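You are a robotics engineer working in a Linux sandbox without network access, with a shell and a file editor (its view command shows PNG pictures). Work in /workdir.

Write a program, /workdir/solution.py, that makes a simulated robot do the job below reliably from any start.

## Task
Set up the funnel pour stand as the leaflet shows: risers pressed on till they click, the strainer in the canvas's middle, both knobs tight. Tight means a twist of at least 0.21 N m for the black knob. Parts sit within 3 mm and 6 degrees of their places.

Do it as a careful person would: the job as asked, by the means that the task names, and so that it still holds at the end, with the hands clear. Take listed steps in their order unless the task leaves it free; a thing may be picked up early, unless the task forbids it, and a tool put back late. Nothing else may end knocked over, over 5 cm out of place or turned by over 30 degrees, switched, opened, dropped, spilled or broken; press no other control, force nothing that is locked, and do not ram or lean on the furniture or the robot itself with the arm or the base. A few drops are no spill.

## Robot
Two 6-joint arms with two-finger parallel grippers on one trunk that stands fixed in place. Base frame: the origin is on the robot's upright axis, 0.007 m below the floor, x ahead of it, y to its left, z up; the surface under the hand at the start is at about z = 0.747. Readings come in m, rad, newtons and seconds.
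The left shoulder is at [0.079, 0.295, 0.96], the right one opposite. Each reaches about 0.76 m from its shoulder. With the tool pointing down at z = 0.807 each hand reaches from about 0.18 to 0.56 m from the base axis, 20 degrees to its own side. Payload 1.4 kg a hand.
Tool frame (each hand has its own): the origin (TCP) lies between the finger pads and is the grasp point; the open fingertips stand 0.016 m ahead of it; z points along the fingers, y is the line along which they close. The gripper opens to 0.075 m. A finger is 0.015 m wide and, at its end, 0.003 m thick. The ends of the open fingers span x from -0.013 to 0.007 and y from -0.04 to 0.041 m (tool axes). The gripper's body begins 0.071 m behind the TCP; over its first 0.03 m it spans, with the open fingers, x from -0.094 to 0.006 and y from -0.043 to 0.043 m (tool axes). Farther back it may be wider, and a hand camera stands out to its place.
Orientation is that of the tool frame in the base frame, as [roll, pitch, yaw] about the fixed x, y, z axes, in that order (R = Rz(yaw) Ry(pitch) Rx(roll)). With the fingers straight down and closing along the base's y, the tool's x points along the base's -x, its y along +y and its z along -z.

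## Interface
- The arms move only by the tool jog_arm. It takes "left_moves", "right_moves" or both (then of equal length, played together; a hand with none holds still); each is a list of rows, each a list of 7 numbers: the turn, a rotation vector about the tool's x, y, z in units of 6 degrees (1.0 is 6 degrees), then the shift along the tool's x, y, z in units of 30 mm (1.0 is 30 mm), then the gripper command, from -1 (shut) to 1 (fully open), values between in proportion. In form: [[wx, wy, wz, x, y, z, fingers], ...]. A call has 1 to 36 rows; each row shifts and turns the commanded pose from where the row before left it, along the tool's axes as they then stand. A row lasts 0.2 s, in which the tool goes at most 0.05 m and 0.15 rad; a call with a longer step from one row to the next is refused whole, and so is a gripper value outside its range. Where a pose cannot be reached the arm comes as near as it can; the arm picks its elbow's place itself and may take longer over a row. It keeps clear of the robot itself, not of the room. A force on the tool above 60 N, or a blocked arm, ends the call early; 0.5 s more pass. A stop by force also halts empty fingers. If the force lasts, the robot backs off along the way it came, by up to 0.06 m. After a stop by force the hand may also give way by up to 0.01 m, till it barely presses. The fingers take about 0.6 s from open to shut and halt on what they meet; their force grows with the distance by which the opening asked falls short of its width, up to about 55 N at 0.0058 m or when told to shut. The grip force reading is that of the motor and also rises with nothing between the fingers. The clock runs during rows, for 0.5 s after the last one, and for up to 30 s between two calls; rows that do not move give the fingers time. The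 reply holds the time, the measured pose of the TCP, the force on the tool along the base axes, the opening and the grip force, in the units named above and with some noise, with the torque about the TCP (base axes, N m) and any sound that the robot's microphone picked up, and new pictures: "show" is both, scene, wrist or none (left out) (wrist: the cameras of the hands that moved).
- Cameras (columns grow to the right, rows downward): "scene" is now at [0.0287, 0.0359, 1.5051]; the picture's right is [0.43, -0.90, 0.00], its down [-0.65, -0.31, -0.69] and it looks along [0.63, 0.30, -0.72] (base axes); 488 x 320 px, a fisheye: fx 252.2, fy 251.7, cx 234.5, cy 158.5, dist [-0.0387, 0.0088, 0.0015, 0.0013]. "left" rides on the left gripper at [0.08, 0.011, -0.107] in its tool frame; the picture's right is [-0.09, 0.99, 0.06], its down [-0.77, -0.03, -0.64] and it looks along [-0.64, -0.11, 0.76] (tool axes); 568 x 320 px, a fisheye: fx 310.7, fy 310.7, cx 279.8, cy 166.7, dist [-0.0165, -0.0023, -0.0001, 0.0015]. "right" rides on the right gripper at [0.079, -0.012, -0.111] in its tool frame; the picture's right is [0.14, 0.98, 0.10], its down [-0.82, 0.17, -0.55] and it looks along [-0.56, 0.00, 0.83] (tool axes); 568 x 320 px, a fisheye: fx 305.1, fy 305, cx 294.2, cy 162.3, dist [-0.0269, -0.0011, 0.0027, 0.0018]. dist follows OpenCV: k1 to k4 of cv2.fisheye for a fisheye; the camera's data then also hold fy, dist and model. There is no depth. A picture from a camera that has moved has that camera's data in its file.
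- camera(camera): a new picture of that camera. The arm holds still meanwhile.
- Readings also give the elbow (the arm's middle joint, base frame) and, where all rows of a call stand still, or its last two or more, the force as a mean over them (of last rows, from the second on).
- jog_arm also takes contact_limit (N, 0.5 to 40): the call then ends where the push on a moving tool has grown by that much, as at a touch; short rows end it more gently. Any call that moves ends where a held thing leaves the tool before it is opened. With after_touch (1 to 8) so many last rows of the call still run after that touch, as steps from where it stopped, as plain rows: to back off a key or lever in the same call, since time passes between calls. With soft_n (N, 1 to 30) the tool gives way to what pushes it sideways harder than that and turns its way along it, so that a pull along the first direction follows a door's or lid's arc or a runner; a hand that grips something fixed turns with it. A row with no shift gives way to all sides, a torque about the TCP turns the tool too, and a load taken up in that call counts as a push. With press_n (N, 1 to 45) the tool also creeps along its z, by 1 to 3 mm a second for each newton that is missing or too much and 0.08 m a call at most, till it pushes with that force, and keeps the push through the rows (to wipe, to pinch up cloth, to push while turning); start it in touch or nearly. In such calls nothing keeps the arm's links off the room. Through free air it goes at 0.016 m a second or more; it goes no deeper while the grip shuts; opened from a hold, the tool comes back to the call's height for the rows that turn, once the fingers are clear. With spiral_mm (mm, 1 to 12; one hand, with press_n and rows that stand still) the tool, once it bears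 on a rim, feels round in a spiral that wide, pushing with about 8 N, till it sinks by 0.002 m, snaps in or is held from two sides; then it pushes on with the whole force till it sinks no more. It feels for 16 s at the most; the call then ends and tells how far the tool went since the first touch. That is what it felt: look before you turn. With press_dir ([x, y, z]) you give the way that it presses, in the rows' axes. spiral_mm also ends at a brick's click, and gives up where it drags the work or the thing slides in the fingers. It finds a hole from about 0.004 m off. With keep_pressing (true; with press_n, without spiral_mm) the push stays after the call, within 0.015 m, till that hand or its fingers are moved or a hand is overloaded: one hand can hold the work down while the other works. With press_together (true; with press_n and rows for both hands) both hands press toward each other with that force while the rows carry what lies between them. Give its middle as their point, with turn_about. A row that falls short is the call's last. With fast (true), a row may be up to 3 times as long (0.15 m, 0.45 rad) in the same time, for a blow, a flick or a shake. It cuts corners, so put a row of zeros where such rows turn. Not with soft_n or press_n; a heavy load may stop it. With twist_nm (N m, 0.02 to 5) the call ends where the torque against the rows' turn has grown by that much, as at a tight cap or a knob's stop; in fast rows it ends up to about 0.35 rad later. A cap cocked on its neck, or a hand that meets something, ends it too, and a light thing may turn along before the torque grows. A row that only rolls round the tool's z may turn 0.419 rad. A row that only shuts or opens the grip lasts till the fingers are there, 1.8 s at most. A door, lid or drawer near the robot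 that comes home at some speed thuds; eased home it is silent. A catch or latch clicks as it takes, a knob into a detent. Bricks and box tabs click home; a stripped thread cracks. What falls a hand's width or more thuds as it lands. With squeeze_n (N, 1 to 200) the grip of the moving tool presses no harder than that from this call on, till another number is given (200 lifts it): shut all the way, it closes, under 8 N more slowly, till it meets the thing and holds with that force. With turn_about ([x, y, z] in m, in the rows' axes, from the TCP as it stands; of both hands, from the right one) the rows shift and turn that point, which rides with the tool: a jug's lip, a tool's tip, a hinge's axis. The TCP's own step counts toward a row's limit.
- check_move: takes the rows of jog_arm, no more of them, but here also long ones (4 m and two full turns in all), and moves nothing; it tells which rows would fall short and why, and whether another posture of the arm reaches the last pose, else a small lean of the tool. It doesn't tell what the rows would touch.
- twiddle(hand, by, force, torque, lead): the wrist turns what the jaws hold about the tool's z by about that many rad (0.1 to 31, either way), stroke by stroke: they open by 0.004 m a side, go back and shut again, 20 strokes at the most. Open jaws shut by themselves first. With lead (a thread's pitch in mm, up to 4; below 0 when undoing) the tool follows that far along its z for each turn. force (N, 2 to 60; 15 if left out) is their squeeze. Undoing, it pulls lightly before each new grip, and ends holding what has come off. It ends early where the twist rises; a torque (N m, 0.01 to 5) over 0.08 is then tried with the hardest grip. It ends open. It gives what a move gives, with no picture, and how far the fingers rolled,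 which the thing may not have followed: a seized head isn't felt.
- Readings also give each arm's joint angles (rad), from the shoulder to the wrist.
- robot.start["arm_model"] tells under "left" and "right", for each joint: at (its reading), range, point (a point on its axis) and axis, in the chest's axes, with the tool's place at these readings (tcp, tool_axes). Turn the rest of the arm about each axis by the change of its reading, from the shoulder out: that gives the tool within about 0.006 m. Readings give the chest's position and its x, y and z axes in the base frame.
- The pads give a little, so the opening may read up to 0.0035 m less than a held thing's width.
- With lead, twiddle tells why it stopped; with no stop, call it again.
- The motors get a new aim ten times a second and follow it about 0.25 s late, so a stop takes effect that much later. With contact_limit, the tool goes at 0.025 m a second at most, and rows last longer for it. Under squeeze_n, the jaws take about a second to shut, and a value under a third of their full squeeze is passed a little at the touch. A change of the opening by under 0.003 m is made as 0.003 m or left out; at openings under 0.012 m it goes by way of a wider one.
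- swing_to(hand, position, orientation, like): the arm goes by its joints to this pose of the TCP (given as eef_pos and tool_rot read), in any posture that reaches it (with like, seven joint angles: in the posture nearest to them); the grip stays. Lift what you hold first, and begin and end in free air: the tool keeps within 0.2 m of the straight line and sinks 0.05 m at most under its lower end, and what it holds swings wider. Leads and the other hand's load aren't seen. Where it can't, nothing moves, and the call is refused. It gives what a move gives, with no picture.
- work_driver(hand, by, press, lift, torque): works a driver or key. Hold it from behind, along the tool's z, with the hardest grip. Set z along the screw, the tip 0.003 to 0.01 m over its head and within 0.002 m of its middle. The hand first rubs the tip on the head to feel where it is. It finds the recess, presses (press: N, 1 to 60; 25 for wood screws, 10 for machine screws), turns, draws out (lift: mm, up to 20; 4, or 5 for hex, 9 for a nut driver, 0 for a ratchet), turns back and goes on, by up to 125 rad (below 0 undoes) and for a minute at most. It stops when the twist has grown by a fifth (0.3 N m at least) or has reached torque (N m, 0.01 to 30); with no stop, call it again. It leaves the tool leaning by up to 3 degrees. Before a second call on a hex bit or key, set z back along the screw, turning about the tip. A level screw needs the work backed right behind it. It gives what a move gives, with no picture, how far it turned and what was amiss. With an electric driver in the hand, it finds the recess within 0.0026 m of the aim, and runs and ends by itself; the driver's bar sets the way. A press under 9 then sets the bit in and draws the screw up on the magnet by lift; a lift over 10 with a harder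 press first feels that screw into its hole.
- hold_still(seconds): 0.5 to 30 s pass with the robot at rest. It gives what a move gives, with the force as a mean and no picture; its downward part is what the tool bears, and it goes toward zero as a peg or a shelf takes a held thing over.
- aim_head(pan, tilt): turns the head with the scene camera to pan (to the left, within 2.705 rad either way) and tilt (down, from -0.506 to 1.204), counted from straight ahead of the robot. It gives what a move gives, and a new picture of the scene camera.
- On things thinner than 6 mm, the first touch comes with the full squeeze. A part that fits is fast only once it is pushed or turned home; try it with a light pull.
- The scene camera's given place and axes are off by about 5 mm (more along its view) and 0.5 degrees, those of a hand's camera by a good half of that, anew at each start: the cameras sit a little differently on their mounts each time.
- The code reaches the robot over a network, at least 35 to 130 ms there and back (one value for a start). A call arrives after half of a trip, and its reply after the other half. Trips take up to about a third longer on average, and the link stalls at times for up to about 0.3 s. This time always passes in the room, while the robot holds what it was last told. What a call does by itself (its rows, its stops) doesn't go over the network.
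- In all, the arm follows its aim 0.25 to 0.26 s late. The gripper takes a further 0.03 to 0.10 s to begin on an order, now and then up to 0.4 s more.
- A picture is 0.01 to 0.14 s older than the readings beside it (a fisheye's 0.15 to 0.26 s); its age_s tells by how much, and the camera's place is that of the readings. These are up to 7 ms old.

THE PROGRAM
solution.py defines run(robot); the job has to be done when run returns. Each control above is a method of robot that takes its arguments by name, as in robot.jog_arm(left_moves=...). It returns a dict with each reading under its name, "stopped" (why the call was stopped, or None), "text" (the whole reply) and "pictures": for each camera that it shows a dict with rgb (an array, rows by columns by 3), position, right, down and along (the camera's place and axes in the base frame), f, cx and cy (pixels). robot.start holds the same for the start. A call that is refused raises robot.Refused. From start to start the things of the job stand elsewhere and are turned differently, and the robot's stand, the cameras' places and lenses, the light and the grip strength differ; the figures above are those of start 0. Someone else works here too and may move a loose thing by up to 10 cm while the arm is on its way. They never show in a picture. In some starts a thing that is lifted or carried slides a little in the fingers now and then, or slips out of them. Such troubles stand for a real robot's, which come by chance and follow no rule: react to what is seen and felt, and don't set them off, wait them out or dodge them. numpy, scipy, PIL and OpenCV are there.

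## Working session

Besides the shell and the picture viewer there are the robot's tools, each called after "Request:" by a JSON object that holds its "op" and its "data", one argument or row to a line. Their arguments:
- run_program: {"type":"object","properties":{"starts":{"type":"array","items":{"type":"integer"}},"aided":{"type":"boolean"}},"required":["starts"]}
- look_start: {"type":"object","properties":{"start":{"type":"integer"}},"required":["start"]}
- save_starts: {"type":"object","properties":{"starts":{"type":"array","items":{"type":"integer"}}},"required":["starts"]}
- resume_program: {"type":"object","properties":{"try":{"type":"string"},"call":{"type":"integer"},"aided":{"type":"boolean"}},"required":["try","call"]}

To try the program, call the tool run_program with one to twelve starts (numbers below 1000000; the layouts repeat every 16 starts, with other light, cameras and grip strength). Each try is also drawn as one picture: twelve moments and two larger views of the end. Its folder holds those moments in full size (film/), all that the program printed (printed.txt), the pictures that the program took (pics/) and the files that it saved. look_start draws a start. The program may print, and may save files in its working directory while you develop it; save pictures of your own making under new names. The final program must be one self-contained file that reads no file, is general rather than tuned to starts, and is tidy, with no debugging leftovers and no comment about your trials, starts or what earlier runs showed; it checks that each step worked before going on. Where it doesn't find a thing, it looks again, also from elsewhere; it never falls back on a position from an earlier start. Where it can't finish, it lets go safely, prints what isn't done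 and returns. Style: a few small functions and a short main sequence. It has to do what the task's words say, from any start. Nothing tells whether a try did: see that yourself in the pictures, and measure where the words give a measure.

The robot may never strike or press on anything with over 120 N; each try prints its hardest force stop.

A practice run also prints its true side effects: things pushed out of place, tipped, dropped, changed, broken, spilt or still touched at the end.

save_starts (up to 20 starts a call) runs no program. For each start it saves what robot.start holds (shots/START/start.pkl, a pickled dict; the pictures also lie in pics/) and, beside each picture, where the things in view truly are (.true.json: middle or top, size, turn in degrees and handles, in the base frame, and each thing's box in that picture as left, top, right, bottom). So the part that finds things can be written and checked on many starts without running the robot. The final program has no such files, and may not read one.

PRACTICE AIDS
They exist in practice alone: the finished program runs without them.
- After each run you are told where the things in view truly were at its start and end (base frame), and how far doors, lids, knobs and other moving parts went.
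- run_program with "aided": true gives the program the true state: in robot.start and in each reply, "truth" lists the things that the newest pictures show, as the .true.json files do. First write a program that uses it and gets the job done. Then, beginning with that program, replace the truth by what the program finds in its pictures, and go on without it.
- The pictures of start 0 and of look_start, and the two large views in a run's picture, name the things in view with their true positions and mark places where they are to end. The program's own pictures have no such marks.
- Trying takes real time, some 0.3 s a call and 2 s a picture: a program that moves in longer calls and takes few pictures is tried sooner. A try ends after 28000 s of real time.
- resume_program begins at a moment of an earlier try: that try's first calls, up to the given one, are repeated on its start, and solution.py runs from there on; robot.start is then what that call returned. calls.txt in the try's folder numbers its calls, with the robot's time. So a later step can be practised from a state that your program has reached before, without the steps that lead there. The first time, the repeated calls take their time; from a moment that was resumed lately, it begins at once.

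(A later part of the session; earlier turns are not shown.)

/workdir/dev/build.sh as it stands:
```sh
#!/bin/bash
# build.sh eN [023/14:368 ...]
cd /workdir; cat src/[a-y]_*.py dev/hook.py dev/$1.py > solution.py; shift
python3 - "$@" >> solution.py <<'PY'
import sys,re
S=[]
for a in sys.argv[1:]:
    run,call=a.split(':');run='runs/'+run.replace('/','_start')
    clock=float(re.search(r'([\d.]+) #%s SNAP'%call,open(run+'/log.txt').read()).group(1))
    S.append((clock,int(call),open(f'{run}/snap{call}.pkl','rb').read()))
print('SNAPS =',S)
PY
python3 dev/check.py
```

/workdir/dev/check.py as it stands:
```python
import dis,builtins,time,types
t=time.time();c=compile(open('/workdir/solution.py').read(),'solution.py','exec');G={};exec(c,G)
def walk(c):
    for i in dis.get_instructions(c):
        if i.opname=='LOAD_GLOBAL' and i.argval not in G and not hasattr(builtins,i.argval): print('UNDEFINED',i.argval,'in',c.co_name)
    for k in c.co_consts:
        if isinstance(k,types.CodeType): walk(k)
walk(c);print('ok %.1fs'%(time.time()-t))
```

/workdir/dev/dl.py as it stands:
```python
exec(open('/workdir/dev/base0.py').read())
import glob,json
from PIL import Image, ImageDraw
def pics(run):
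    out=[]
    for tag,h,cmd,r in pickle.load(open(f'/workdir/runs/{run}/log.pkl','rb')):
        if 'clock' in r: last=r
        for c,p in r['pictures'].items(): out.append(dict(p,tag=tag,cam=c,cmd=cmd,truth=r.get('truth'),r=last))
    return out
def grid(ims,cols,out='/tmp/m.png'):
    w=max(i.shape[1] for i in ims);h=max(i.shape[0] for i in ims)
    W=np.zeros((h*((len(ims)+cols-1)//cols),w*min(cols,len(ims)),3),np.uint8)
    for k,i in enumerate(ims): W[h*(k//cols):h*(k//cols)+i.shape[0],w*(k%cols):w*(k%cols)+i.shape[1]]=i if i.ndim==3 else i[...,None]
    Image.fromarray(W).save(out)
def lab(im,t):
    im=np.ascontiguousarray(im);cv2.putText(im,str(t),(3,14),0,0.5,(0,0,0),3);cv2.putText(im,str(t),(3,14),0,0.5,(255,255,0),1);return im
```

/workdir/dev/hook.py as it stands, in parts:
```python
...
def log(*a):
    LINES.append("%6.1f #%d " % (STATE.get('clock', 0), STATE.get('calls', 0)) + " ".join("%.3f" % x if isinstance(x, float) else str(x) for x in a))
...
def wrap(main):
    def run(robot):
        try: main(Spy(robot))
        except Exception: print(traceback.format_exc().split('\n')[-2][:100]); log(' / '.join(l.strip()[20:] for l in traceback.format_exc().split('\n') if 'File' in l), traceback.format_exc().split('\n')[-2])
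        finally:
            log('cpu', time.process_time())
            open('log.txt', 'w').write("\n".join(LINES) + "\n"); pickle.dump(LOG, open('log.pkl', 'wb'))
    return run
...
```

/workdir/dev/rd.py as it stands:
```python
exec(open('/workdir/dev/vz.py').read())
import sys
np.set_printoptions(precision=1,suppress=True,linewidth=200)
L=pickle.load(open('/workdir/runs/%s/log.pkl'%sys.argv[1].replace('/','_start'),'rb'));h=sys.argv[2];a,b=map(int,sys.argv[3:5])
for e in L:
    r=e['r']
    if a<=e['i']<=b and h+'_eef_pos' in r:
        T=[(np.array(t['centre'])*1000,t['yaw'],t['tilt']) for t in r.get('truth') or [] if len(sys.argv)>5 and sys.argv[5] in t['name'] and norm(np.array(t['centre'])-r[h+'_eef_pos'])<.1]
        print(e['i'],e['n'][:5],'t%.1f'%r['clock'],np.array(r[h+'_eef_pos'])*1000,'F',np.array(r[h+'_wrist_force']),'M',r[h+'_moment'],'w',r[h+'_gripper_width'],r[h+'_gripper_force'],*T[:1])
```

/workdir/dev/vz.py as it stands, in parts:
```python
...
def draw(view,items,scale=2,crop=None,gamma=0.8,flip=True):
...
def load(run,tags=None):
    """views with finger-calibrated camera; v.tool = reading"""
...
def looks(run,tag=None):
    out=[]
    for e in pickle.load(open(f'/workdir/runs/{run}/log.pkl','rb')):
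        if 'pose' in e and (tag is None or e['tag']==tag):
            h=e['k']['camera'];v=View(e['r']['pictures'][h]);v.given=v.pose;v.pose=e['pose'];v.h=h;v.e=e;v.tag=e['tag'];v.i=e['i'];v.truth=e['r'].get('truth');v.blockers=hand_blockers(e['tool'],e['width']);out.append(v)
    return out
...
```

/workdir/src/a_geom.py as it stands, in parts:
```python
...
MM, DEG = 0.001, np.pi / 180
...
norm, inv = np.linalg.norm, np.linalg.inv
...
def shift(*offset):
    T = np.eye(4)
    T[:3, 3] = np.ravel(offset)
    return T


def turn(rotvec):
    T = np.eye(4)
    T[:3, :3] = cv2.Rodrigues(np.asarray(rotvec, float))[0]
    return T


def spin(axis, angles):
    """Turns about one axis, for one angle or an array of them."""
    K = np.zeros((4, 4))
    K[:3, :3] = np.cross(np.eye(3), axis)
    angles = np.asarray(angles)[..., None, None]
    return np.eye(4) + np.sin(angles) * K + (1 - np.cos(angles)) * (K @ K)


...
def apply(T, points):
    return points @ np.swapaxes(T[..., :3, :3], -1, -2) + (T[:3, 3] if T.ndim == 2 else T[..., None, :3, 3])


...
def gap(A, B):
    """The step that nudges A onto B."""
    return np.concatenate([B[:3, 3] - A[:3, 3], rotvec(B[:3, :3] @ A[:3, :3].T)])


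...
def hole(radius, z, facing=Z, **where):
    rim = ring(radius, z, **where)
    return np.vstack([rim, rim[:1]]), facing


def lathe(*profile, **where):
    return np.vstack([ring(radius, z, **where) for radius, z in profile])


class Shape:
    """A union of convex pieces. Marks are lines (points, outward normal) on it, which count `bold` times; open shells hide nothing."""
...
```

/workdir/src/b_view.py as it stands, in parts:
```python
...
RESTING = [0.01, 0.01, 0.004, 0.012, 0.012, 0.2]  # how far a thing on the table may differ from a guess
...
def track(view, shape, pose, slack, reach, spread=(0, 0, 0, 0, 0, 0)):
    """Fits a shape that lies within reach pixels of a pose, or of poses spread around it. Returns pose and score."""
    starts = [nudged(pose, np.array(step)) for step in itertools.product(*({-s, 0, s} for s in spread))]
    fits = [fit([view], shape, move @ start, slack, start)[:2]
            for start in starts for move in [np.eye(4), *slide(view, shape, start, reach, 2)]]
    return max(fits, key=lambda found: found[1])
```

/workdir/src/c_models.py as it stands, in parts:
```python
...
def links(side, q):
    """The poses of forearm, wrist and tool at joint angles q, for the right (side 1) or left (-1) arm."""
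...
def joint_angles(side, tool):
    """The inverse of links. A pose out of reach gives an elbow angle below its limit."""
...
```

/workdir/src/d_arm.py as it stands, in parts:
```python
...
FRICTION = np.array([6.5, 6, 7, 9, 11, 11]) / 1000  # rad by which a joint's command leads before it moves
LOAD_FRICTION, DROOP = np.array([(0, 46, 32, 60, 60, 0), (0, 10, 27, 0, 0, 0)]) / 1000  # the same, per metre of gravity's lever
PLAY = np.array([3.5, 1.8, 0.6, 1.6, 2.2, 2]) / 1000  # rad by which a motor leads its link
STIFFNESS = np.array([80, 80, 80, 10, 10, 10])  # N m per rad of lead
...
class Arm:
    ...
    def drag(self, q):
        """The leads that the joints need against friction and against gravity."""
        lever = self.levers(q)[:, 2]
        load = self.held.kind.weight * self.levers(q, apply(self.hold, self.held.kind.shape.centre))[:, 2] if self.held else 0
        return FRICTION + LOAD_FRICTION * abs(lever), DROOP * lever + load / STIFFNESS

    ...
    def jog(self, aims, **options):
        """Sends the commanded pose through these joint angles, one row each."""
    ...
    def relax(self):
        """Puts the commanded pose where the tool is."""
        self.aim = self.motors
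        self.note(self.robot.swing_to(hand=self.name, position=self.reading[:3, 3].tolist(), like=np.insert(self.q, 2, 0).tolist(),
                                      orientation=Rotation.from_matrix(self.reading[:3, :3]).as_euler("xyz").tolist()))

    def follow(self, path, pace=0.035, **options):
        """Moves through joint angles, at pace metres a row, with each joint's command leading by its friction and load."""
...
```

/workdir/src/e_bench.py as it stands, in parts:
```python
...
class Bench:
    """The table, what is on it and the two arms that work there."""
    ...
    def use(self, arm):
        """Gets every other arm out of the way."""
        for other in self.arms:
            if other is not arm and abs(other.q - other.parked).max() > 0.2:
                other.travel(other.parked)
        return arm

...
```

View /tmp/m.png

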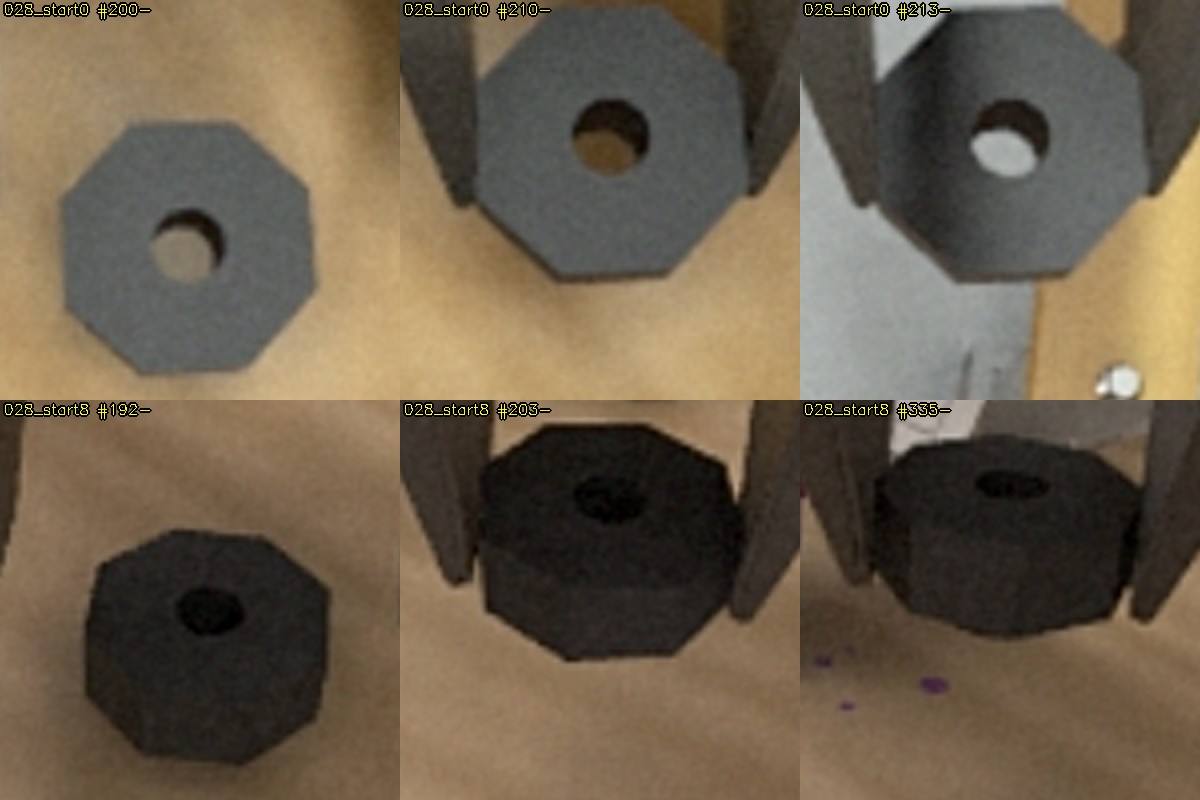

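```bash
cd /workdir && cat > /tmp/k.py <<'E'
exec(open('/workdir/dev/vz.py').read())
np.set_printoptions(precision=1,suppress=True)
import json
print({tuple(t['size']) for f in glob.glob('/workdir/shots/*/pics/*.true.json')+glob.glob('/workdir/shots/*/*.true.json') for t in (lambda d:d if isinstance(d,list) else d.get('things',[]))(json.load(open(f))) if 'knob' in t['name']})
D=[]
for run,cs in (('028_start0',(197,200,210,213)),('028_start8',(189,192,203,319,322,335))):
    V={v.i:v for v in looks(run)}
    for c in cs:
        if c not in V: print('no',c);continue
        v=V[c];ps=[p for n,p in v.e.get('after',v.e['things']) if n=='knob' and p is not None];p=min(ps,key=lambda p:norm(p[:3,3]-v.e['tool'][:3,3]))
        D.append((v,p))
ims=[]
for r,lo in (17.2,4),(16.24,4),(16.24,0),(16.24,2):
    S=Shape([lathe((r, lo), (r, 16), sides=8)]+([lathe((9, 0), (9, 4))] if lo else []), [hole(4.3, 16), hole(4.3, 0, -Z)]);o=[]
    for v,p in D:
        q,s=track(v,S,p,RESTING,12,(0,0,0,0,0,.26));o.append('%.2f/%.0f/%.0f'%(s,gap(p,q)[2]*1000,gap(p,q)[5]/DEG))
        if r<17 and lo==4: ims.append(draw(v,[(S,q)],3,(apply(q,.008*Z),45)))
    print(r,lo,*o)
grid(ims,5)
E
python3 /tmp/k.py
```

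```text
{(0.032, 0.032, 0.016)}
17.2 4 0.63/-2/0 0.61/0/-0 0.63/-2/-1 0.58/-0/-2 0.67/-2/1 0.61/0/0 0.58/-3/13 0.66/-1/-0 0.59/0/-0 0.52/-2/-15
16.24 4 0.63/7/0 0.62/8/-0 0.64/5/0 0.60/5/-0 0.67/4/1 0.61/5/0 0.57/0/13 0.65/3/0 0.58/4/0 0.54/-1/-14
16.24 0 0.63/7/0 0.62/8/0 0.59/4/0 0.57/5/0 0.52/4/0 0.44/5/-0 0.45/-5/12 0.55/4/-1 0.49/4/0 0.42/-6/-2
16.24 2 0.63/7/0 0.62/8/-0 0.62/4/0 0.58/5/1 0.59/2/0 0.52/3/0 0.48/-2/9 0.53/1/-14 0.46/4/-8 0.45/-3/-14
```

View /tmp/m.png

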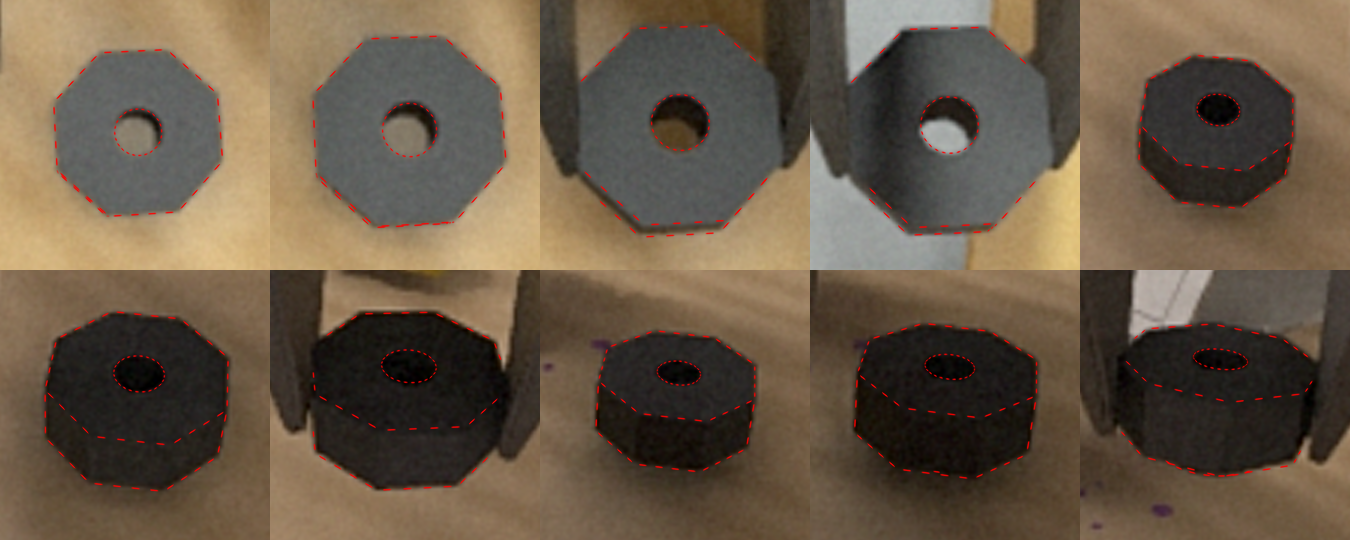

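```bash
cd /workdir && cat dev/leads.py; python3 dev/rd.py 028/12 right 66 70 post;  python3 dev/rd.py 028/12 right 79 94 post | cut -c1-150
```

```text
exec(open('/workdir/dev/vz.py').read())
np.set_printoptions(precision=1,suppress=True,linewidth=200)
S=[]
for run in sorted(glob.glob('/workdir/runs/02[135]_*')):
    L=pickle.load(open(run+'/log.pkl','rb'))
    for h,side in ('left',-1),('right',1):
        aim=None;seq=[]
        for n,e in enumerate(L):
            if 'aim' in e and e['k']['camera']==h: aim=links(side,e['aim'])[2]
            if e['n']=='jog_arm' and h+'_moves' in e['k'] and aim is not None:
                for r in e['k'][h+'_moves']:
                    st=turn(np.array(r[:3])*6*DEG);st[:3,3]=np.array(r[3:6])*.03;aim=aim@st
                r=e['r'];a,b,c=r[h+'_tool_rot'];m=joint_angles(side,shift(r[h+'_eef_pos'])@spin(Z,c)@spin(Y,b)@spin(X,a))
                free=any(x['n']=='camera' for x in L[n+1:n+3])
                seq.append((joint_angles(side,aim),m,free,np.r_[r[h+'_wrist_force'],r[h+'_moment']]))
        S.append((run,side,seq))
pickle.dump(S,open('/tmp/leads.pkl','wb'))
66 jog_a t189.9 [393.1 206.7 776.8] F [-3.7 -5.3  2.8] M [-0.14, -0.02, -0.03] w 0.035 0.1 (array([401., 225., 758.]), 85.0, 90)
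67 jog_a t191.2 [394.8 209.2 777.3] F [-1.   0.   3.4] M [-0.13, -0.06, -0.02] w 0.035 0.1 (array([401., 225., 758.]), 85.0, 90)
68 jog_a t193.2 [396.6 210.2 786.1] F [-0.5 -0.2 -4.5] M [0.07, -0.13, -0.03] w 0.035 0.0 (array([401., 225., 758.]), 85.0, 90)
69 jog_a t194.6 [393.5 205.2 781.5] F [ 6.9 10.3 -2.8] M [-0.12, 0.0, -0.1] w 0.035 0.0 (array([401., 225., 758.]), 85.0, 90)
70 jog_a t196.1 [397.7 209.2 786.2] F [-8.7 -9.4  2.3] M [0.06, -0.05, -0.16] w 0.035 0.2 (array([401., 225., 758.]), 85.0, 90)
79 jog_a t212.0 [ 552.8 -215.1  894.3] F [13.2 -2.9 -2.9] M [-0.15, 0.09, -0.01] w 0.019 55.7 (array([ 555., -193.,  861.]), 90.0, 1)
80 jog_a t213.4 [ 552.5 -215.2  892.9] F [ 2.7 -0.1 -3. ] M [-0.02, 0.0, 0.03] w 0.019 55.8 (array([ 554., -193.,  860.]), 90.0, 1)
82 jog_a t215.3 [ 547.  -206.5  898.6] F [10.8 -3.8 -0.6] M [0.08, 0.01, 0.06] w 0.019 56.1 (array([ 552., -190.,  863.]), 89.0, 7)
83 jog_a t216.7 [ 546.1 -205.8  893.4] F [-6.7  1.8 -0.7] M [0.08, -0.08, 0.03] w 0.019 56.1 (array([ 551., -191.,  860.]), 89.0, 8)
84 jog_a t218.0 [ 547.7 -205.6  895.7] F [-4.4  0.1  1.2] M [-0.13, 0.05, -0.07] w 0.019 55.9 (array([ 553., -190.,  862.]), 89.0, 8)
85 jog_a t219.4 [ 547.2 -205.5  895. ] F [-9.4  3.1  1. ] M [-0.16, 0.0, -0.04] w 0.019 56.0 (array([ 553., -190.,  862.]), 89.0, 8)
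86 jog_a t222.2 [ 543.7 -202.   895.1] F [11.1 -3.3 -1.9] M [-0.16, 0.08, -0.02] w 0.019 55.8 (array([ 548., -187.,  859.]), 90.0, 8)
87 jog_a t223.9 [ 540.1 -199.4  893.7] F [10.9 -4.9 -2.5] M [-0.03, 0.03, 0.07] w 0.019 56.4 (array([ 545., -184.,  858.]), 90.0, 8)
88 jog_a t226.3 [ 546.4 -205.1  895. ] F [-11.7   4.1   0.9] M [-0.19, 0.0, -0.07] w 0.019 56.0 (array([ 551., -185.,  862.]), 90.0, 5)
89 jog_a t228.3 [ 550.3 -213.6  884.1] F [-12.8   4.3   0.1] M [-0.14, 0.03, -0.05] w 0.019 56.0 (array([ 553., -191.,  853.]), 90.0, 1)
90 jog_a t230.0 [ 555.6 -215.7  883.9] F [-7.   3.3  1.5] M [-0.14, 0.01, 0.08] w 0.019 56.1 (array([ 558., -193.,  853.]), 90.0, 0)
91 jog_a t231.6 [ 554.  -216.8  883. ] F [12.  -3.4 -2.3] M [0.03, 0.03, 0.04] w 0.019 56.4 (array([ 555., -194.,  850.]), 90.0, 1)
92 jog_a t233.2 [ 552.7 -213.5  878.8] F [-3.3  0.5  0.6] M [0.03, 0.01, 0.02] w 0.019 56.3 (array([ 555., -194.,  848.]), 90.0, 1)
93 jog_a t234.5 [ 553.6 -213.5  879.8] F [-7.   1.8  0.7] M [0.1, 0.01, 0.08] w 0.019 56.1 (array([ 556., -194.,  849.]), 90.0, 1)
94 jog_a t236.0 [ 553.3 -213.   878.6] F [-8.7  1.   1.7] M [0.14, 0.18, -0.04] w 0.019 56.4 (array([ 556., -194.,  848.]), 90.0, 1)
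```

```bash
cd /workdir && cat > dev/leads.py <<'E'
exec(open('/workdir/dev/vz.py').read())
import sys
S=[]
for run in sorted(glob.glob('/workdir/runs/%s_*'%sys.argv[1])):
    L=pickle.load(open(run+'/log.pkl','rb'))
    for h,side in ('left',-1),('right',1):
        aim=None;seq=[]
        for n,e in enumerate(L):
            if 'aim' in e and e['k']['camera']==h: aim=links(side,e['aim'])[2]
            if e['n']=='swing_to' and e['k']['hand']==h: aim=None
            if e['n']=='jog_arm' and h+'_moves' in e['k'] and aim is not None:
                for r in e['k'][h+'_moves']:
                    st=turn(np.array(r[:3])*6*DEG);st[:3,3]=np.array(r[3:6])*.03;aim=aim@st
                r=e['r'];a,b,c=r[h+'_tool_rot'];m=joint_angles(side,shift(r[h+'_eef_pos'])@spin(Z,c)@spin(Y,b)@spin(X,a))
                free=any(x['n']=='camera' for x in L[n+1:n+3])
                seq.append((joint_angles(side,aim),m,free,r[h+'_gripper_force']>3,len(e['k'][h+'_moves']),e['i']))
        S.append((run[14:],side,seq))
pickle.dump(S,open('/tmp/leads.pkl','wb'))
E
python3 dev/leads.py "02[13578]"; cat > /tmp/l2.py <<'E'
exec(open('/workdir/dev/vz.py').read())
np.set_printoptions(precision=1,suppress=True,linewidth=200)
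def lever(side,q):
    p=links(side,q+1e-5*np.eye(7,6))[2]@[-.044,0,-.12,1];return (p[:6,2]-p[6,2])/1e-5
for run,side,seq in pickle.load(open('/tmp/leads.pkl','rb')):
    o=[];n=[]
    for j in range(6):
        R=[]
        for p,c in zip(seq,seq[1:]):
            d=c[1][j]-p[1][j]
            if c[2] and not c[3] and abs(d)>.002:
                l=lever(side,c[1]);f=FRICTION[j]+LOAD_FRICTION[j]*abs(l[j]);x=c[0][j]-c[1][j]-DROOP[j]*l[j]
                s=np.sign(d) if c[4]<8 else np.sign(x)
                R.append((s*(f-PLAY[j]),1e-3,x))
        R=np.array(R)
        if len(R)>8:
            w=np.linalg.lstsq(R[:,:2],R[:,2],rcond=None)[0];o.append('%.2f%+5.1f~%.1f'%(w[0],w[1],(R[:,2]-R[:,:2]@w).std()*1e3));n=len(R)
    if len(o)==6: print(run.replace('_start','/').ljust(6),'LR'[side>0],n,' | '.join(o))
E
python3 /tmp/l2.py
```

```text
021/0  L 23 2.12 -0.1~2.4 | 1.11 +1.9~4.4 | 1.02 -0.2~8.4 | 1.68 +4.1~5.5 | 1.78 -1.1~2.3 | 1.31 -0.7~3.0
021/13 L 21 1.71 -1.1~3.3 | 1.36 +1.8~7.7 | 1.24 -1.4~12.5 | 1.33 -2.2~7.3 | 1.91 -1.8~4.1 | 1.50 -2.6~6.1
021/13 R 21 2.07 +0.8~2.8 | 1.22 -0.2~3.9 | 1.10 -0.3~6.4 | 1.32 +1.2~5.3 | 1.54 -0.6~3.1 | 1.54 +2.7~3.2
021/5  L 14 2.05 +0.7~2.4 | 1.02 -0.6~10.1 | 1.04 +0.0~9.1 | 1.73 +1.8~7.9 | 1.60 -0.3~3.4 | 1.62 +0.7~4.7
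021/5  R 43 1.76 -0.0~3.5 | 1.07 +0.1~4.0 | 1.13 +2.2~6.5 | 1.92 +0.1~7.0 | 1.69 +1.7~3.2 | 1.17 -2.1~3.4
021/9  L 12 2.41 +1.4~3.2 | 0.97 +4.9~10.7 | 0.81 +2.4~10.9 | 1.10 -4.3~7.7 | 1.43 +1.6~3.5 | 1.51 +2.2~2.5
021/9  R 52 1.71 -0.4~2.2 | 1.07 +2.4~11.8 | 1.05 -2.3~10.9 | 1.46 +5.5~8.4 | 1.73 -1.4~2.5 | 1.59 -0.4~3.2
023/0  L 16 2.10 +0.2~2.4 | 1.27 +2.6~5.4 | 1.27 +1.7~7.4 | 1.61 -0.7~7.3 | 1.80 -1.2~3.1 | 1.31 -0.2~3.4
023/0  R 12 1.32 -1.4~2.2 | 1.03 +2.7~4.4 | 1.00 -0.4~8.0 | 1.49 -0.8~6.2 | 1.56 -3.1~3.9 | 1.13 -0.5~4.0
023/1  L 11 2.83 +0.4~3.4 | 1.11 -3.1~8.7 | 0.98 +3.8~10.1 | 1.14 -4.7~7.5 | 1.70 +1.7~3.6 | 1.55 -1.8~1.8
023/1  R 21 2.24 +0.2~3.2 | 1.16 -0.9~5.0 | 0.87 +2.3~10.0 | 1.73 +1.5~8.8 | 1.47 -1.6~3.3 | 1.78 -0.4~4.4
023/13 L 19 1.90 +0.0~2.6 | 1.27 -0.2~5.2 | 1.12 +3.2~7.0 | 1.51 -1.6~5.5 | 1.59 -0.9~4.0 | 1.07 +0.9~4.5
023/13 R 9 1.83 -0.1~2.1 | 1.17 -0.5~2.8 | 0.86 -1.1~7.3 | 1.34 +1.4~6.9 | 1.09 -1.2~3.7 | 1.42 +0.2~1.2
023/14 L 14 1.54 +0.2~2.7 | 1.22 +0.5~3.4 | 1.02 +1.8~5.5 | 1.45 +1.5~6.5 | 1.54 +2.8~2.4 | 1.26 +1.9~2.3
023/14 R 70 1.95 +1.5~3.2 | 1.15 +0.7~6.3 | 1.14 -2.6~8.2 | 1.48 +5.7~6.4 | 1.56 -1.1~4.3 | 1.62 +1.1~4.6
023/15 L 16 1.70 -2.3~2.8 | 0.96 -1.0~6.4 | 0.79 +5.8~10.8 | 1.79 -6.6~5.9 | 1.39 -1.7~5.2 | 1.55 -1.1~2.1
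023/15 R 37 2.69 -1.0~2.0 | 1.08 -3.6~6.8 | 0.98 +8.0~15.3 | 1.80 -4.0~8.5 | 1.76 +0.2~4.1 | 1.68 -0.0~3.9
023/4  R 14 1.53 -1.1~2.9 | 1.09 +4.0~8.9 | 1.15 -1.2~7.1 | 1.29 +1.0~6.4 | 1.88 -0.7~2.0 | 1.10 +0.6~3.5
023/6  L 58 1.81 +0.7~2.2 | 1.02 +4.3~7.3 | 0.97 -1.5~8.4 | 1.65 +1.4~7.5 | 1.43 -1.1~4.2 | 1.63 -0.8~4.5
023/6  R 37 2.19 -1.2~3.1 | 1.13 +4.0~4.9 | 0.90 -0.4~8.0 | 1.29 -0.8~6.6 | 1.67 -0.3~3.7 | 1.35 -2.4~3.6
025/0  L 20 2.84 +0.2~6.7 | 1.23 -2.9~5.3 | 1.25 -1.6~6.7 | 1.56 +3.5~6.3 | 1.61 +0.2~6.5 | 1.43 +0.8~4.5
025/13 L 14 1.90 -2.3~4.5 | 1.13 -0.6~5.2 | 1.03 +2.0~6.3 | 1.86 -5.3~8.9 | 1.38 -3.1~8.0 | 1.20 +0.9~2.9
025/13 R 17 2.34 +2.2~3.6 | 1.29 -2.7~5.0 | 1.02 -1.3~7.1 | 1.41 +3.9~6.2 | 1.46 +0.6~2.8 | 1.21 +0.5~10.9
025/4  L 17 2.67 +1.5~3.4 | 1.15 +2.7~8.0 | 0.89 -0.7~5.6 | 1.06 -6.5~18.4 | 1.60 +1.5~2.0 | 1.37 +0.7~4.3
025/4  R 16 1.37 -1.1~3.0 | 0.90 +1.0~7.3 | 1.23 +1.3~7.9 | 1.58 -5.4~10.8 | 1.85 -3.5~2.2 | 1.37 +0.4~2.9
027/0  L 20 1.91 +1.2~3.5 | 1.26 +3.3~8.6 | 1.48 -5.4~12.4 | 1.51 -0.4~8.2 | 1.80 -0.5~4.7 | 1.24 +1.3~5.1
027/4  L 11 2.29 -0.3~2.7 | 1.14 -1.7~4.3 | 1.22 +4.7~7.7 | 1.26 -2.5~5.7 | 1.23 -1.7~9.6 | 1.66 -3.4~4.1
027/4  R 17 1.69 -1.1~3.8 | 1.12 +0.8~6.4 | 0.99 +4.4~9.8 | 1.44 -5.4~4.3 | 1.75 -2.6~2.6 | 1.24 -0.1~3.6
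027/8  R 21 2.31 -0.8~2.8 | 1.24 +0.4~4.1 | 1.03 +3.7~6.1 | 2.17 +1.4~9.5 | 1.50 -1.3~3.5 | 1.36 +1.4~2.3
028/0  L 35 2.03 -0.2~3.0 | 1.11 +1.3~4.5 | 1.15 -2.2~5.9 | 1.75 +6.9~5.5 | 1.73 +2.4~4.7 | 1.37 -1.9~4.2
028/12 R 18 2.21 -1.2~2.2 | 1.28 +3.4~4.7 | 1.03 +0.7~8.5 | 1.30 -3.0~9.2 | 1.70 -3.2~2.5 | 1.59 -1.5~4.0
028/4  R 13 1.52 -0.5~2.9 | 1.11 +2.4~9.4 | 1.01 +0.5~11.0 | 1.29 -4.8~8.7 | 1.84 -1.4~2.5 | 1.19 +0.6~3.3
028/8  L 13 2.50 +1.0~2.6 | 1.23 +0.6~3.7 | 1.20 +1.0~6.8 | 1.91 +1.7~5.6 | 1.75 +0.0~2.2 | 1.62 +1.6~3.3
028/8  R 37 2.45 -0.6~3.0 | 1.18 +2.3~3.8 | 1.01 -0.2~5.9 | 1.62 -1.8~5.5 | 1.51 +1.0~3.0 | 1.26 -0.7~2.8
```

```bash
cd /workdir && cat > dev/l3.py <<'E'
exec(open('/workdir/dev/vz.py').read())
import sys
np.set_printoptions(precision=0,suppress=True,linewidth=200)
def lever(side,q):
    p=links(side,q+1e-5*np.eye(7,6))[2]@[-.044,0,-.12,1];return (p[:6,2]-p[6,2])/1e-5
for run,side,seq in pickle.load(open('/tmp/leads.pkl','rb')):
    if run==sys.argv[1].replace('/','_start'):
        for p,c in zip(seq,seq[1:]):
            if int(sys.argv[2])<=c[5]<=int(sys.argv[3]):
                l=lever(side,c[1]);f=FRICTION+LOAD_FRICTION*abs(l)
                print(c[5],' | '.join('%6.1f %6.1f %5.1f'%((c[0]-p[0])[j]*1e3,(c[1]-p[1])[j]*1e3,(c[0]-c[1])[j]*1e3) for j in (1,2,3)), ((DROOP*l-f)[1:4]*1e3,(DROOP*l+f)[1:4]*1e3,c[1]*100) if c[5]==int(sys.argv[2]) else '')
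E
python3 dev/l3.py 028/12 79 94;python3 dev/l3.py 028/12 62 70; python3 dev/l3.py 028/8 80 97
```

```text
79  -13.3   -3.3 -38.6 |   45.7   21.5   2.5 |   17.5    8.5   9.3 (array([-32., -21., -10.]), array([23.,  8., 10.]), array([-15., 108.,  91., 127.,  69., 136.]))
80   -2.5   -5.1 -36.1 |    6.7   14.1  -4.9 |  -31.5  -12.8  -9.4 
82 -161.6 -165.1 -32.6 |  246.9  241.4   0.6 | -235.6 -234.0 -11.0 
83   53.3   -1.1  21.8 |  -32.6    8.7 -40.8 |   25.6   -8.1  22.7 
84   12.6    2.6  31.8 |   -9.0  -12.3 -37.5 |    3.7    5.0  21.4 
85    7.9    1.4  38.3 |    0.3    1.6 -38.8 |    3.9    0.6  24.8 
86  -89.7  -11.3 -40.1 |   74.4   23.4  12.2 |  -51.9   -8.8 -18.3 
87  -18.5  -20.8 -37.8 |   40.3   44.2   8.4 |  -33.2  -34.3 -17.2 
88  140.1   63.5  38.9 | -154.1  -99.3 -46.4 |  138.0   84.9  35.8 
89  126.6  132.7  32.7 | -167.4 -176.8 -37.1 |  156.7  163.2  29.3 
90   11.6   16.9  27.5 |  -15.3  -30.4 -21.9 |  -39.9   -0.5 -10.0 
91  -71.4   -5.4 -38.5 |   43.8   15.2   6.6 |   -8.7   -4.1 -14.6 
92   57.6    3.1  16.0 |    5.3   10.8   1.1 |  -10.2  -11.1 -13.7 
93    4.7   -2.4  23.0 |  -27.3   -1.9 -24.3 |   -6.3   -2.6 -17.4 
94    6.0    1.9  27.1 |   -2.2   -1.9 -24.5 |   -0.9    0.8 -19.1 
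62   25.2   21.3  32.6 |  -22.0  -14.8 -22.4 |  -18.3  -16.9 -22.4 (array([-36., -25., -13.]), array([25.,  9., 13.]), array([ 90., 103., 116.,  27., 118., -45.]))
63   34.1   30.3  36.3 |  -32.0  -24.9 -29.5 |    0.2   -7.0 -15.2 
64   33.3   41.3  28.3 |  -54.5  -69.7 -14.3 |   54.1   27.6  11.3 
65  -70.3   -3.2 -38.8 |   40.5   20.3   5.9 |  -33.1  -12.3  -9.5 
66   72.9    4.8  29.3 |    1.2    1.7   5.3 |  -13.0    0.1 -22.6 
67    8.2    2.4  35.1 |    0.1    0.6   4.8 |  -15.6  -18.0 -20.2 
68  -87.8  -12.8 -39.9 |  -35.5   -8.8 -21.9 |   54.8   15.0  19.6 
69  -10.1  -10.1 -39.9 |   57.9   34.1   1.8 |  -37.7  -12.2  -5.9 
70   78.7    8.6  30.2 |  -47.4  -30.4 -15.1 |   28.1    9.5  12.8 
80   35.3   41.8  24.9 |   66.7   30.1   2.2 |  -51.8  -46.9  -1.6 (array([-32., -20., -10.]), array([23.,  8., 10.]), array([-18., 110.,  95., 126.,  83., 130.]))
81   -1.0   -1.3  25.1 |    4.0    9.1  -2.9 |   -9.4   -8.1  -2.8 
83   48.4   44.6  28.9 | -169.6 -140.6 -31.9 |  141.9  112.7  26.4 
84    6.9    8.3  27.5 |   -5.4   -8.2 -29.1 |    5.4    6.3  25.6 
85    2.5    8.2  21.8 |   44.1   16.1  -1.1 |  -43.6   -7.9 -10.2 
86   -0.6   -2.4  23.7 |    1.1    5.1  -5.1 |  -19.6   -1.8 -27.9 
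87    1.8    4.2  21.3 |  -22.4  -17.1 -10.4 |  -17.3  -20.7 -24.6 
88   -0.4    7.0  13.8 |   31.4   21.6  -0.6 |   -1.8  -29.4   3.0 
89    3.9    0.4  17.4 |    9.3    4.8   3.9 |   18.1   -4.7  25.8 
90    4.8   -0.4  22.5 |    4.3    9.5  -1.3 |    9.4   -6.7  42.0 
91   18.4    5.0  36.0 |  -53.7  -13.7 -41.3 |   23.3   11.9  53.4 
92   28.9   24.0  40.8 |  -45.1  -46.3 -40.2 |    7.6   29.7  31.3 
93 -113.2  -39.3 -33.0 |  154.5  112.6   1.8 | -135.1  -95.8  -8.0 
94  -20.9  -15.8 -38.2 |   89.4   89.2   2.0 |  -79.7  -86.1  -1.6 
95   -4.3   -4.7 -37.7 |   14.2   16.5  -0.3 |   -2.6  -11.8   7.6 
96   63.6   -1.2  27.2 |  -24.2   10.8 -35.3 |    8.3   -8.9  24.7 
97   13.6   12.5  28.3 |  -12.7  -19.8 -28.1 |   10.7   15.2  20.2 
```

```bash
cd /workdir && sed -i "s/len(e\['k'\]\[h+'_moves'\]),e\['i'\]))/len(e['k'][h+'_moves']),e['i'],np.r_[r[h+'_wrist_force'],r[h+'_moment']]))/" dev/leads.py && python3 dev/leads.py "02[13578]" && cat > /tmp/l4.py <<'E'
exec(open('/workdir/dev/vz.py').read())
import sys
np.set_printoptions(precision=0,suppress=True,linewidth=200)
def jac(side,q):
    T=links(side,q+1e-5*np.eye(7,6))[2];return np.array([gap(T[6],t) for t in T[:6]])/1e-5
for run,side,seq in pickle.load(open('/tmp/leads.pkl','rb')):
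    if run==sys.argv[1].replace('/','_start'):
        for p,c in zip(seq,seq[1:]):
            if int(sys.argv[2])<=c[5]<=int(sys.argv[3]):
                print(c[5],c[4],(c[0]-c[1])*1e3,-jac(side,c[1])@c[6]/STIFFNESS*1e3)
L=pickle.load(open('/workdir/runs/028_start12/log.pkl','rb'))
for e in L:
    if e['i'] in(77,78,80,81):
        r=e['r'];print(e['i'],e['n'],r.get('clock'),r.get('right_eef_pos'),r['pictures'].get('right',{}).get('position'),[k for k in r if 'joint' in k])
E
python3 /tmp/l4.py 028/12 76 94
```

```text
76 5 [-11.  32.  -9.  -2. -34. -15.] [ -6.  13.   3. -39.  27.  -9.]
77 6 [ -9. -29. -22.   0. -32. -18.] [ 19. -14.   8. 109. -52. -47.]
79 4 [ -9. -39.   2.   9. -29. -16.] [ 32.  -6.  23. 195. -43. -65.]
80 4 [-10. -36.  -5.  -9.  -4.  10.] [  3. -15.  -2.  47. -42.  -9.]
82 5 [  8. -33.   1. -11.  14.  11.] [ 35.   5.  29. 173. -29. -44.]
83 4 [  9.  22. -41.  23.  12.   6.] [ -19.   -9.  -21. -103.   12.   36.]
84 4 [  8.  32. -38.  21. -34. -13.] [ -5.   3.  -9. -73.   4.  11.]
85 4 [  9.  38. -39.  25. -36. -19.] [ -29.   -2.  -24. -153.   23.   39.]
86 11 [  8. -40.  12. -18. -33.  12.] [ 34.  -2.  26. 175. -70. -52.]
87 6 [  9. -38.   8. -17.  -2.  16.] [ 42.  -5.  25. 177. -81. -43.]
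88 9 [ -9.  39. -46.  36. -33. -21.] [ -38.   -4.  -30. -183.   17.   48.]
89 7 [ -9.  33. -37.  29. -35. -13.] [ -40.  -12.  -33. -194.  -18.   51.]
90 6 [ -9.  27. -22. -10. -31.  14.] [ -29.    2.  -14. -109.   13.   35.]
91 5 [ -6. -39.   7. -15.  -1.  16.] [ 33.  -2.  24. 181. -24. -52.]
92 5 [  6.  16.   1. -14.   5.  16.] [ -7.  -0.  -7. -51.   6.  15.]
93 4 [  9.  23. -24. -17.  10.  14.] [ -20.   -4.  -16. -108.   14.   35.]
94 4 [ 10.  27. -25. -19.  10. -12.] [ -15.   -2.  -20. -151.   22.   21.]
77 jog_arm 210.4 [0.558, -0.216, 0.8971] None ['left_joint angles', 'right_joint angles', "right joints allow a turn about the tool's z of"]
78 camera None None [ 1. -0.  1.] []
80 jog_arm 213.4 [0.5525, -0.2152, 0.8929] None ['left_joint angles', 'right_joint angles', "right joints allow a turn about the tool's z of"]
81 camera None None [ 1. -0.  1.] []
```

```bash
cd /workdir && cat > dev/e17.py <<'E'
def main(robot):
    bench = Bench(robot); bench.use(None); arm = bench.arms[0]; D = []
    rng = np.random.default_rng(1)
    for q in ([-.3, .80, .88, 1.3, .69, 1.36], [-.3, .55, 1.3, 1.1, 1.3, .3], [-.3, .1, 1.9, 1.1, 1.6, .3]):
        q = np.array(q); arm.follow([q])
        for k in range(40):
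            if k % 4 == 0: s = rng.choice([-1, 1], 6); f, g = arm.drag(arm.q); s = np.where(abs(arm.q - q) > .03, np.sign(q - arm.q), s); aim = arm.q + g + s * f * rng.uniform(.5, 1.1)
            else: aim = arm.aim + s * rng.uniform(0, .012, 6)
            for n in range(3):
                arm.jog([aim]); D.append((k, n, arm.aim, arm.motors, arm.reply['clock'], *arm.drag(arm.q)))
    pickle.dump(D, open('steps.pkl', 'wb'))
run = wrap(main)
E
dev/build.sh e17
```

```text
ok 0.6s
```

Request:
{"op": "run_program", "data": {
  "starts": [12,1],
  "aided": true
}}

```text
start 12: the program ran to its end; ended at 294 s after 365 calls; force stops 0; side effects: none; picture: runs/029_start12/film.png
truly, at the start (base frame, m): drip pan middle [0.555, -0.07, 0.765], turned -90.0 degrees; primed canvas middle [0.568, 0.187, 0.793], turned 110.0 degrees; pink strainer middle [0.723, -0.341, 0.76], turned -39.0 degrees; square post middle [0.401, 0.225, 0.758], turned 85.0 degrees; square post middle [0.463, 0.251, 0.758], turned 97.0 degrees; oak bridge middle [0.389, -0.007, 0.767], turned -98.0 degrees; purple funnel middle [0.498, -0.511, 0.781], turned 8.0 degrees; white funnel middle [0.307, -0.472, 0.781], turned 80.0 degrees; teal funnel middle [0.308, -0.154, 0.781], turned 167.0 degrees; yellow riser middle [0.311, -0.222, 0.763], turned -10.0 degrees; yellow riser middle [0.378, -0.285, 0.763], turned -85.0 degrees; yellow riser middle [0.474, -0.365, 0.763], turned -48.0 degrees; yellow riser middle [0.64, -0.519, 0.763], turned -57.0 degrees; black knob middle [0.466, -0.281, 0.756], turned -63.0 degrees; black knob middle [0.311, -0.371, 0.756], turned 144.0 degrees; wooden trestle middle [0.407, -0.005, 0.755], turned -86.0 degrees
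truly, at the end (base frame, m): drip pan middle [0.555, -0.07, 0.765], turned -90.0 degrees; primed canvas middle [0.568, 0.187, 0.793], turned 110.0 degrees; pink strainer middle [0.723, -0.341, 0.76], turned -39.0 degrees; square post middle [0.401, 0.225, 0.758], turned 85.0 degrees; square post middle [0.463, 0.251, 0.758], turned 97.0 degrees; oak bridge middle [0.389, -0.007, 0.767], turned -98.0 degrees; purple funnel middle [0.498, -0.511, 0.781], turned 8.0 degrees; white funnel middle [0.307, -0.472, 0.781], turned 80.0 degrees; teal funnel middle [0.308, -0.154, 0.781], turned 167.0 degrees; yellow riser middle [0.311, -0.222, 0.763], turned -10.0 degrees; yellow riser middle [0.378, -0.285, 0.763], turned -85.0 degrees; yellow riser middle [0.474, -0.365, 0.763], turned -48.0 degrees; yellow riser middle [0.64, -0.519, 0.763], turned -57.0 degrees; black knob middle [0.466, -0.281, 0.756], turned -63.0 degrees; black knob middle [0.311, -0.371, 0.756], turned 144.0 degrees; funnel stand middle [0.57, -0.376, 0.766], turned -79.0 degrees

start 1: the program ran to its end; ended at 309 s after 365 calls; force stops 0; side effects: none; picture: runs/029_start1/film.png
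truly, at the start (base frame, m): drip pan middle [0.449, -0.011, 0.755], turned -84.0 degrees; primed canvas middle [0.558, 0.295, 0.783], turned -59.0 degrees; pink strainer middle [0.336, -0.405, 0.75], turned -5.0 degrees; square post middle [0.231, 0.208, 0.748], turned 91.0 degrees; square post middle [0.433, 0.294, 0.748], turned 85.0 degrees; oak bridge middle [0.292, 0.024, 0.757], turned 94.0 degrees; purple funnel middle [0.457, -0.293, 0.771], turned 121.0 degrees; white funnel middle [0.362, -0.317, 0.771], turned -126.0 degrees; teal funnel middle [0.279, -0.271, 0.771], turned -99.0 degrees; yellow riser middle [0.674, -0.313, 0.753], turned 117.0 degrees; yellow riser middle [0.378, -0.241, 0.753], turned 19.0 degrees; yellow riser middle [0.615, -0.202, 0.753], turned 173.0 degrees; yellow riser middle [0.321, -0.166, 0.753], turned -106.0 degrees; black knob middle [0.279, -0.438, 0.746], turned -90.0 degrees; black knob middle [0.468, -0.424, 0.746], turned -11.0 degrees; wooden trestle middle [0.292, 0.024, 0.745], turned -86.0 degrees
truly, at the end (base frame, m): drip pan middle [0.449, -0.011, 0.755], turned -84.0 degrees; primed canvas middle [0.558, 0.295, 0.783], turned -59.0 degrees; pink strainer middle [0.336, -0.405, 0.75], turned -5.0 degrees; square post middle [0.231, 0.208, 0.748], turned 91.0 degrees; square post middle [0.433, 0.294, 0.748], turned 85.0 degrees; oak bridge middle [0.292, 0.024, 0.757], turned 94.0 degrees; purple funnel middle [0.457, -0.293, 0.771], turned 121.0 degrees; white funnel middle [0.362, -0.317, 0.771], turned -126.0 degrees; teal funnel middle [0.279, -0.271, 0.771], turned -99.0 degrees; yellow riser middle [0.674, -0.313, 0.753], turned 117.0 degrees; yellow riser middle [0.378, -0.241, 0.753], turned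 19.0 degrees; yellow riser middle [0.615, -0.202, 0.753], turned 173.0 degrees; yellow riser middle [0.321, -0.166, 0.753], turned -106.0 degrees; black knob middle [0.279, -0.438, 0.746], turned -90.0 degrees; black knob middle [0.468, -0.424, 0.746], turned -11.0 degrees; funnel stand middle [0.531, -0.293, 0.756], turned -77.0 degrees
truly, parts that move: white box lid flap turns from 90 (shut) to 0 (open) degrees: 0 at the start, 0 to 0 on the way, 0 at the end
```

```bash
cd /workdir && cat > /tmp/p.py <<'E'
import pickle,numpy as np,cv2
im=np.full((900,1500,3),255,np.uint8)
for r,run in enumerate(('029_start12',)):
    D=pickle.load(open(f'/workdir/runs/{run}/steps.pkl','rb'))[:240]
    A,M,F,G=[np.array([d[k] for d in D]) for k in (2,3,5,6)]
    for row,j in enumerate((1,2,3)):
        y0=150+300*row;x=np.arange(len(D))*6+20
        def pl(v,c,dots=True):
            p=np.c_[x,y0-v*2500].astype(np.int32);cv2.polylines(im,[p],False,c,1,cv2.LINE_AA)
            if dots:[cv2.circle(im,tuple(map(int,a)),2,c,-1) for a in p[::3]]
        pl((G+F)[:,j],(180,180,180),0);pl((G-F)[:,j],(180,180,180),0);pl((A-M)[:,j],(0,0,255));pl(M[:,j]-np.repeat(M[:,j].reshape(-1,120).mean(1),120),(255,0,0))
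cv2.imwrite('/tmp/m.png',im)
E
python3 /tmp/p.py
```

```text
(no output)
```

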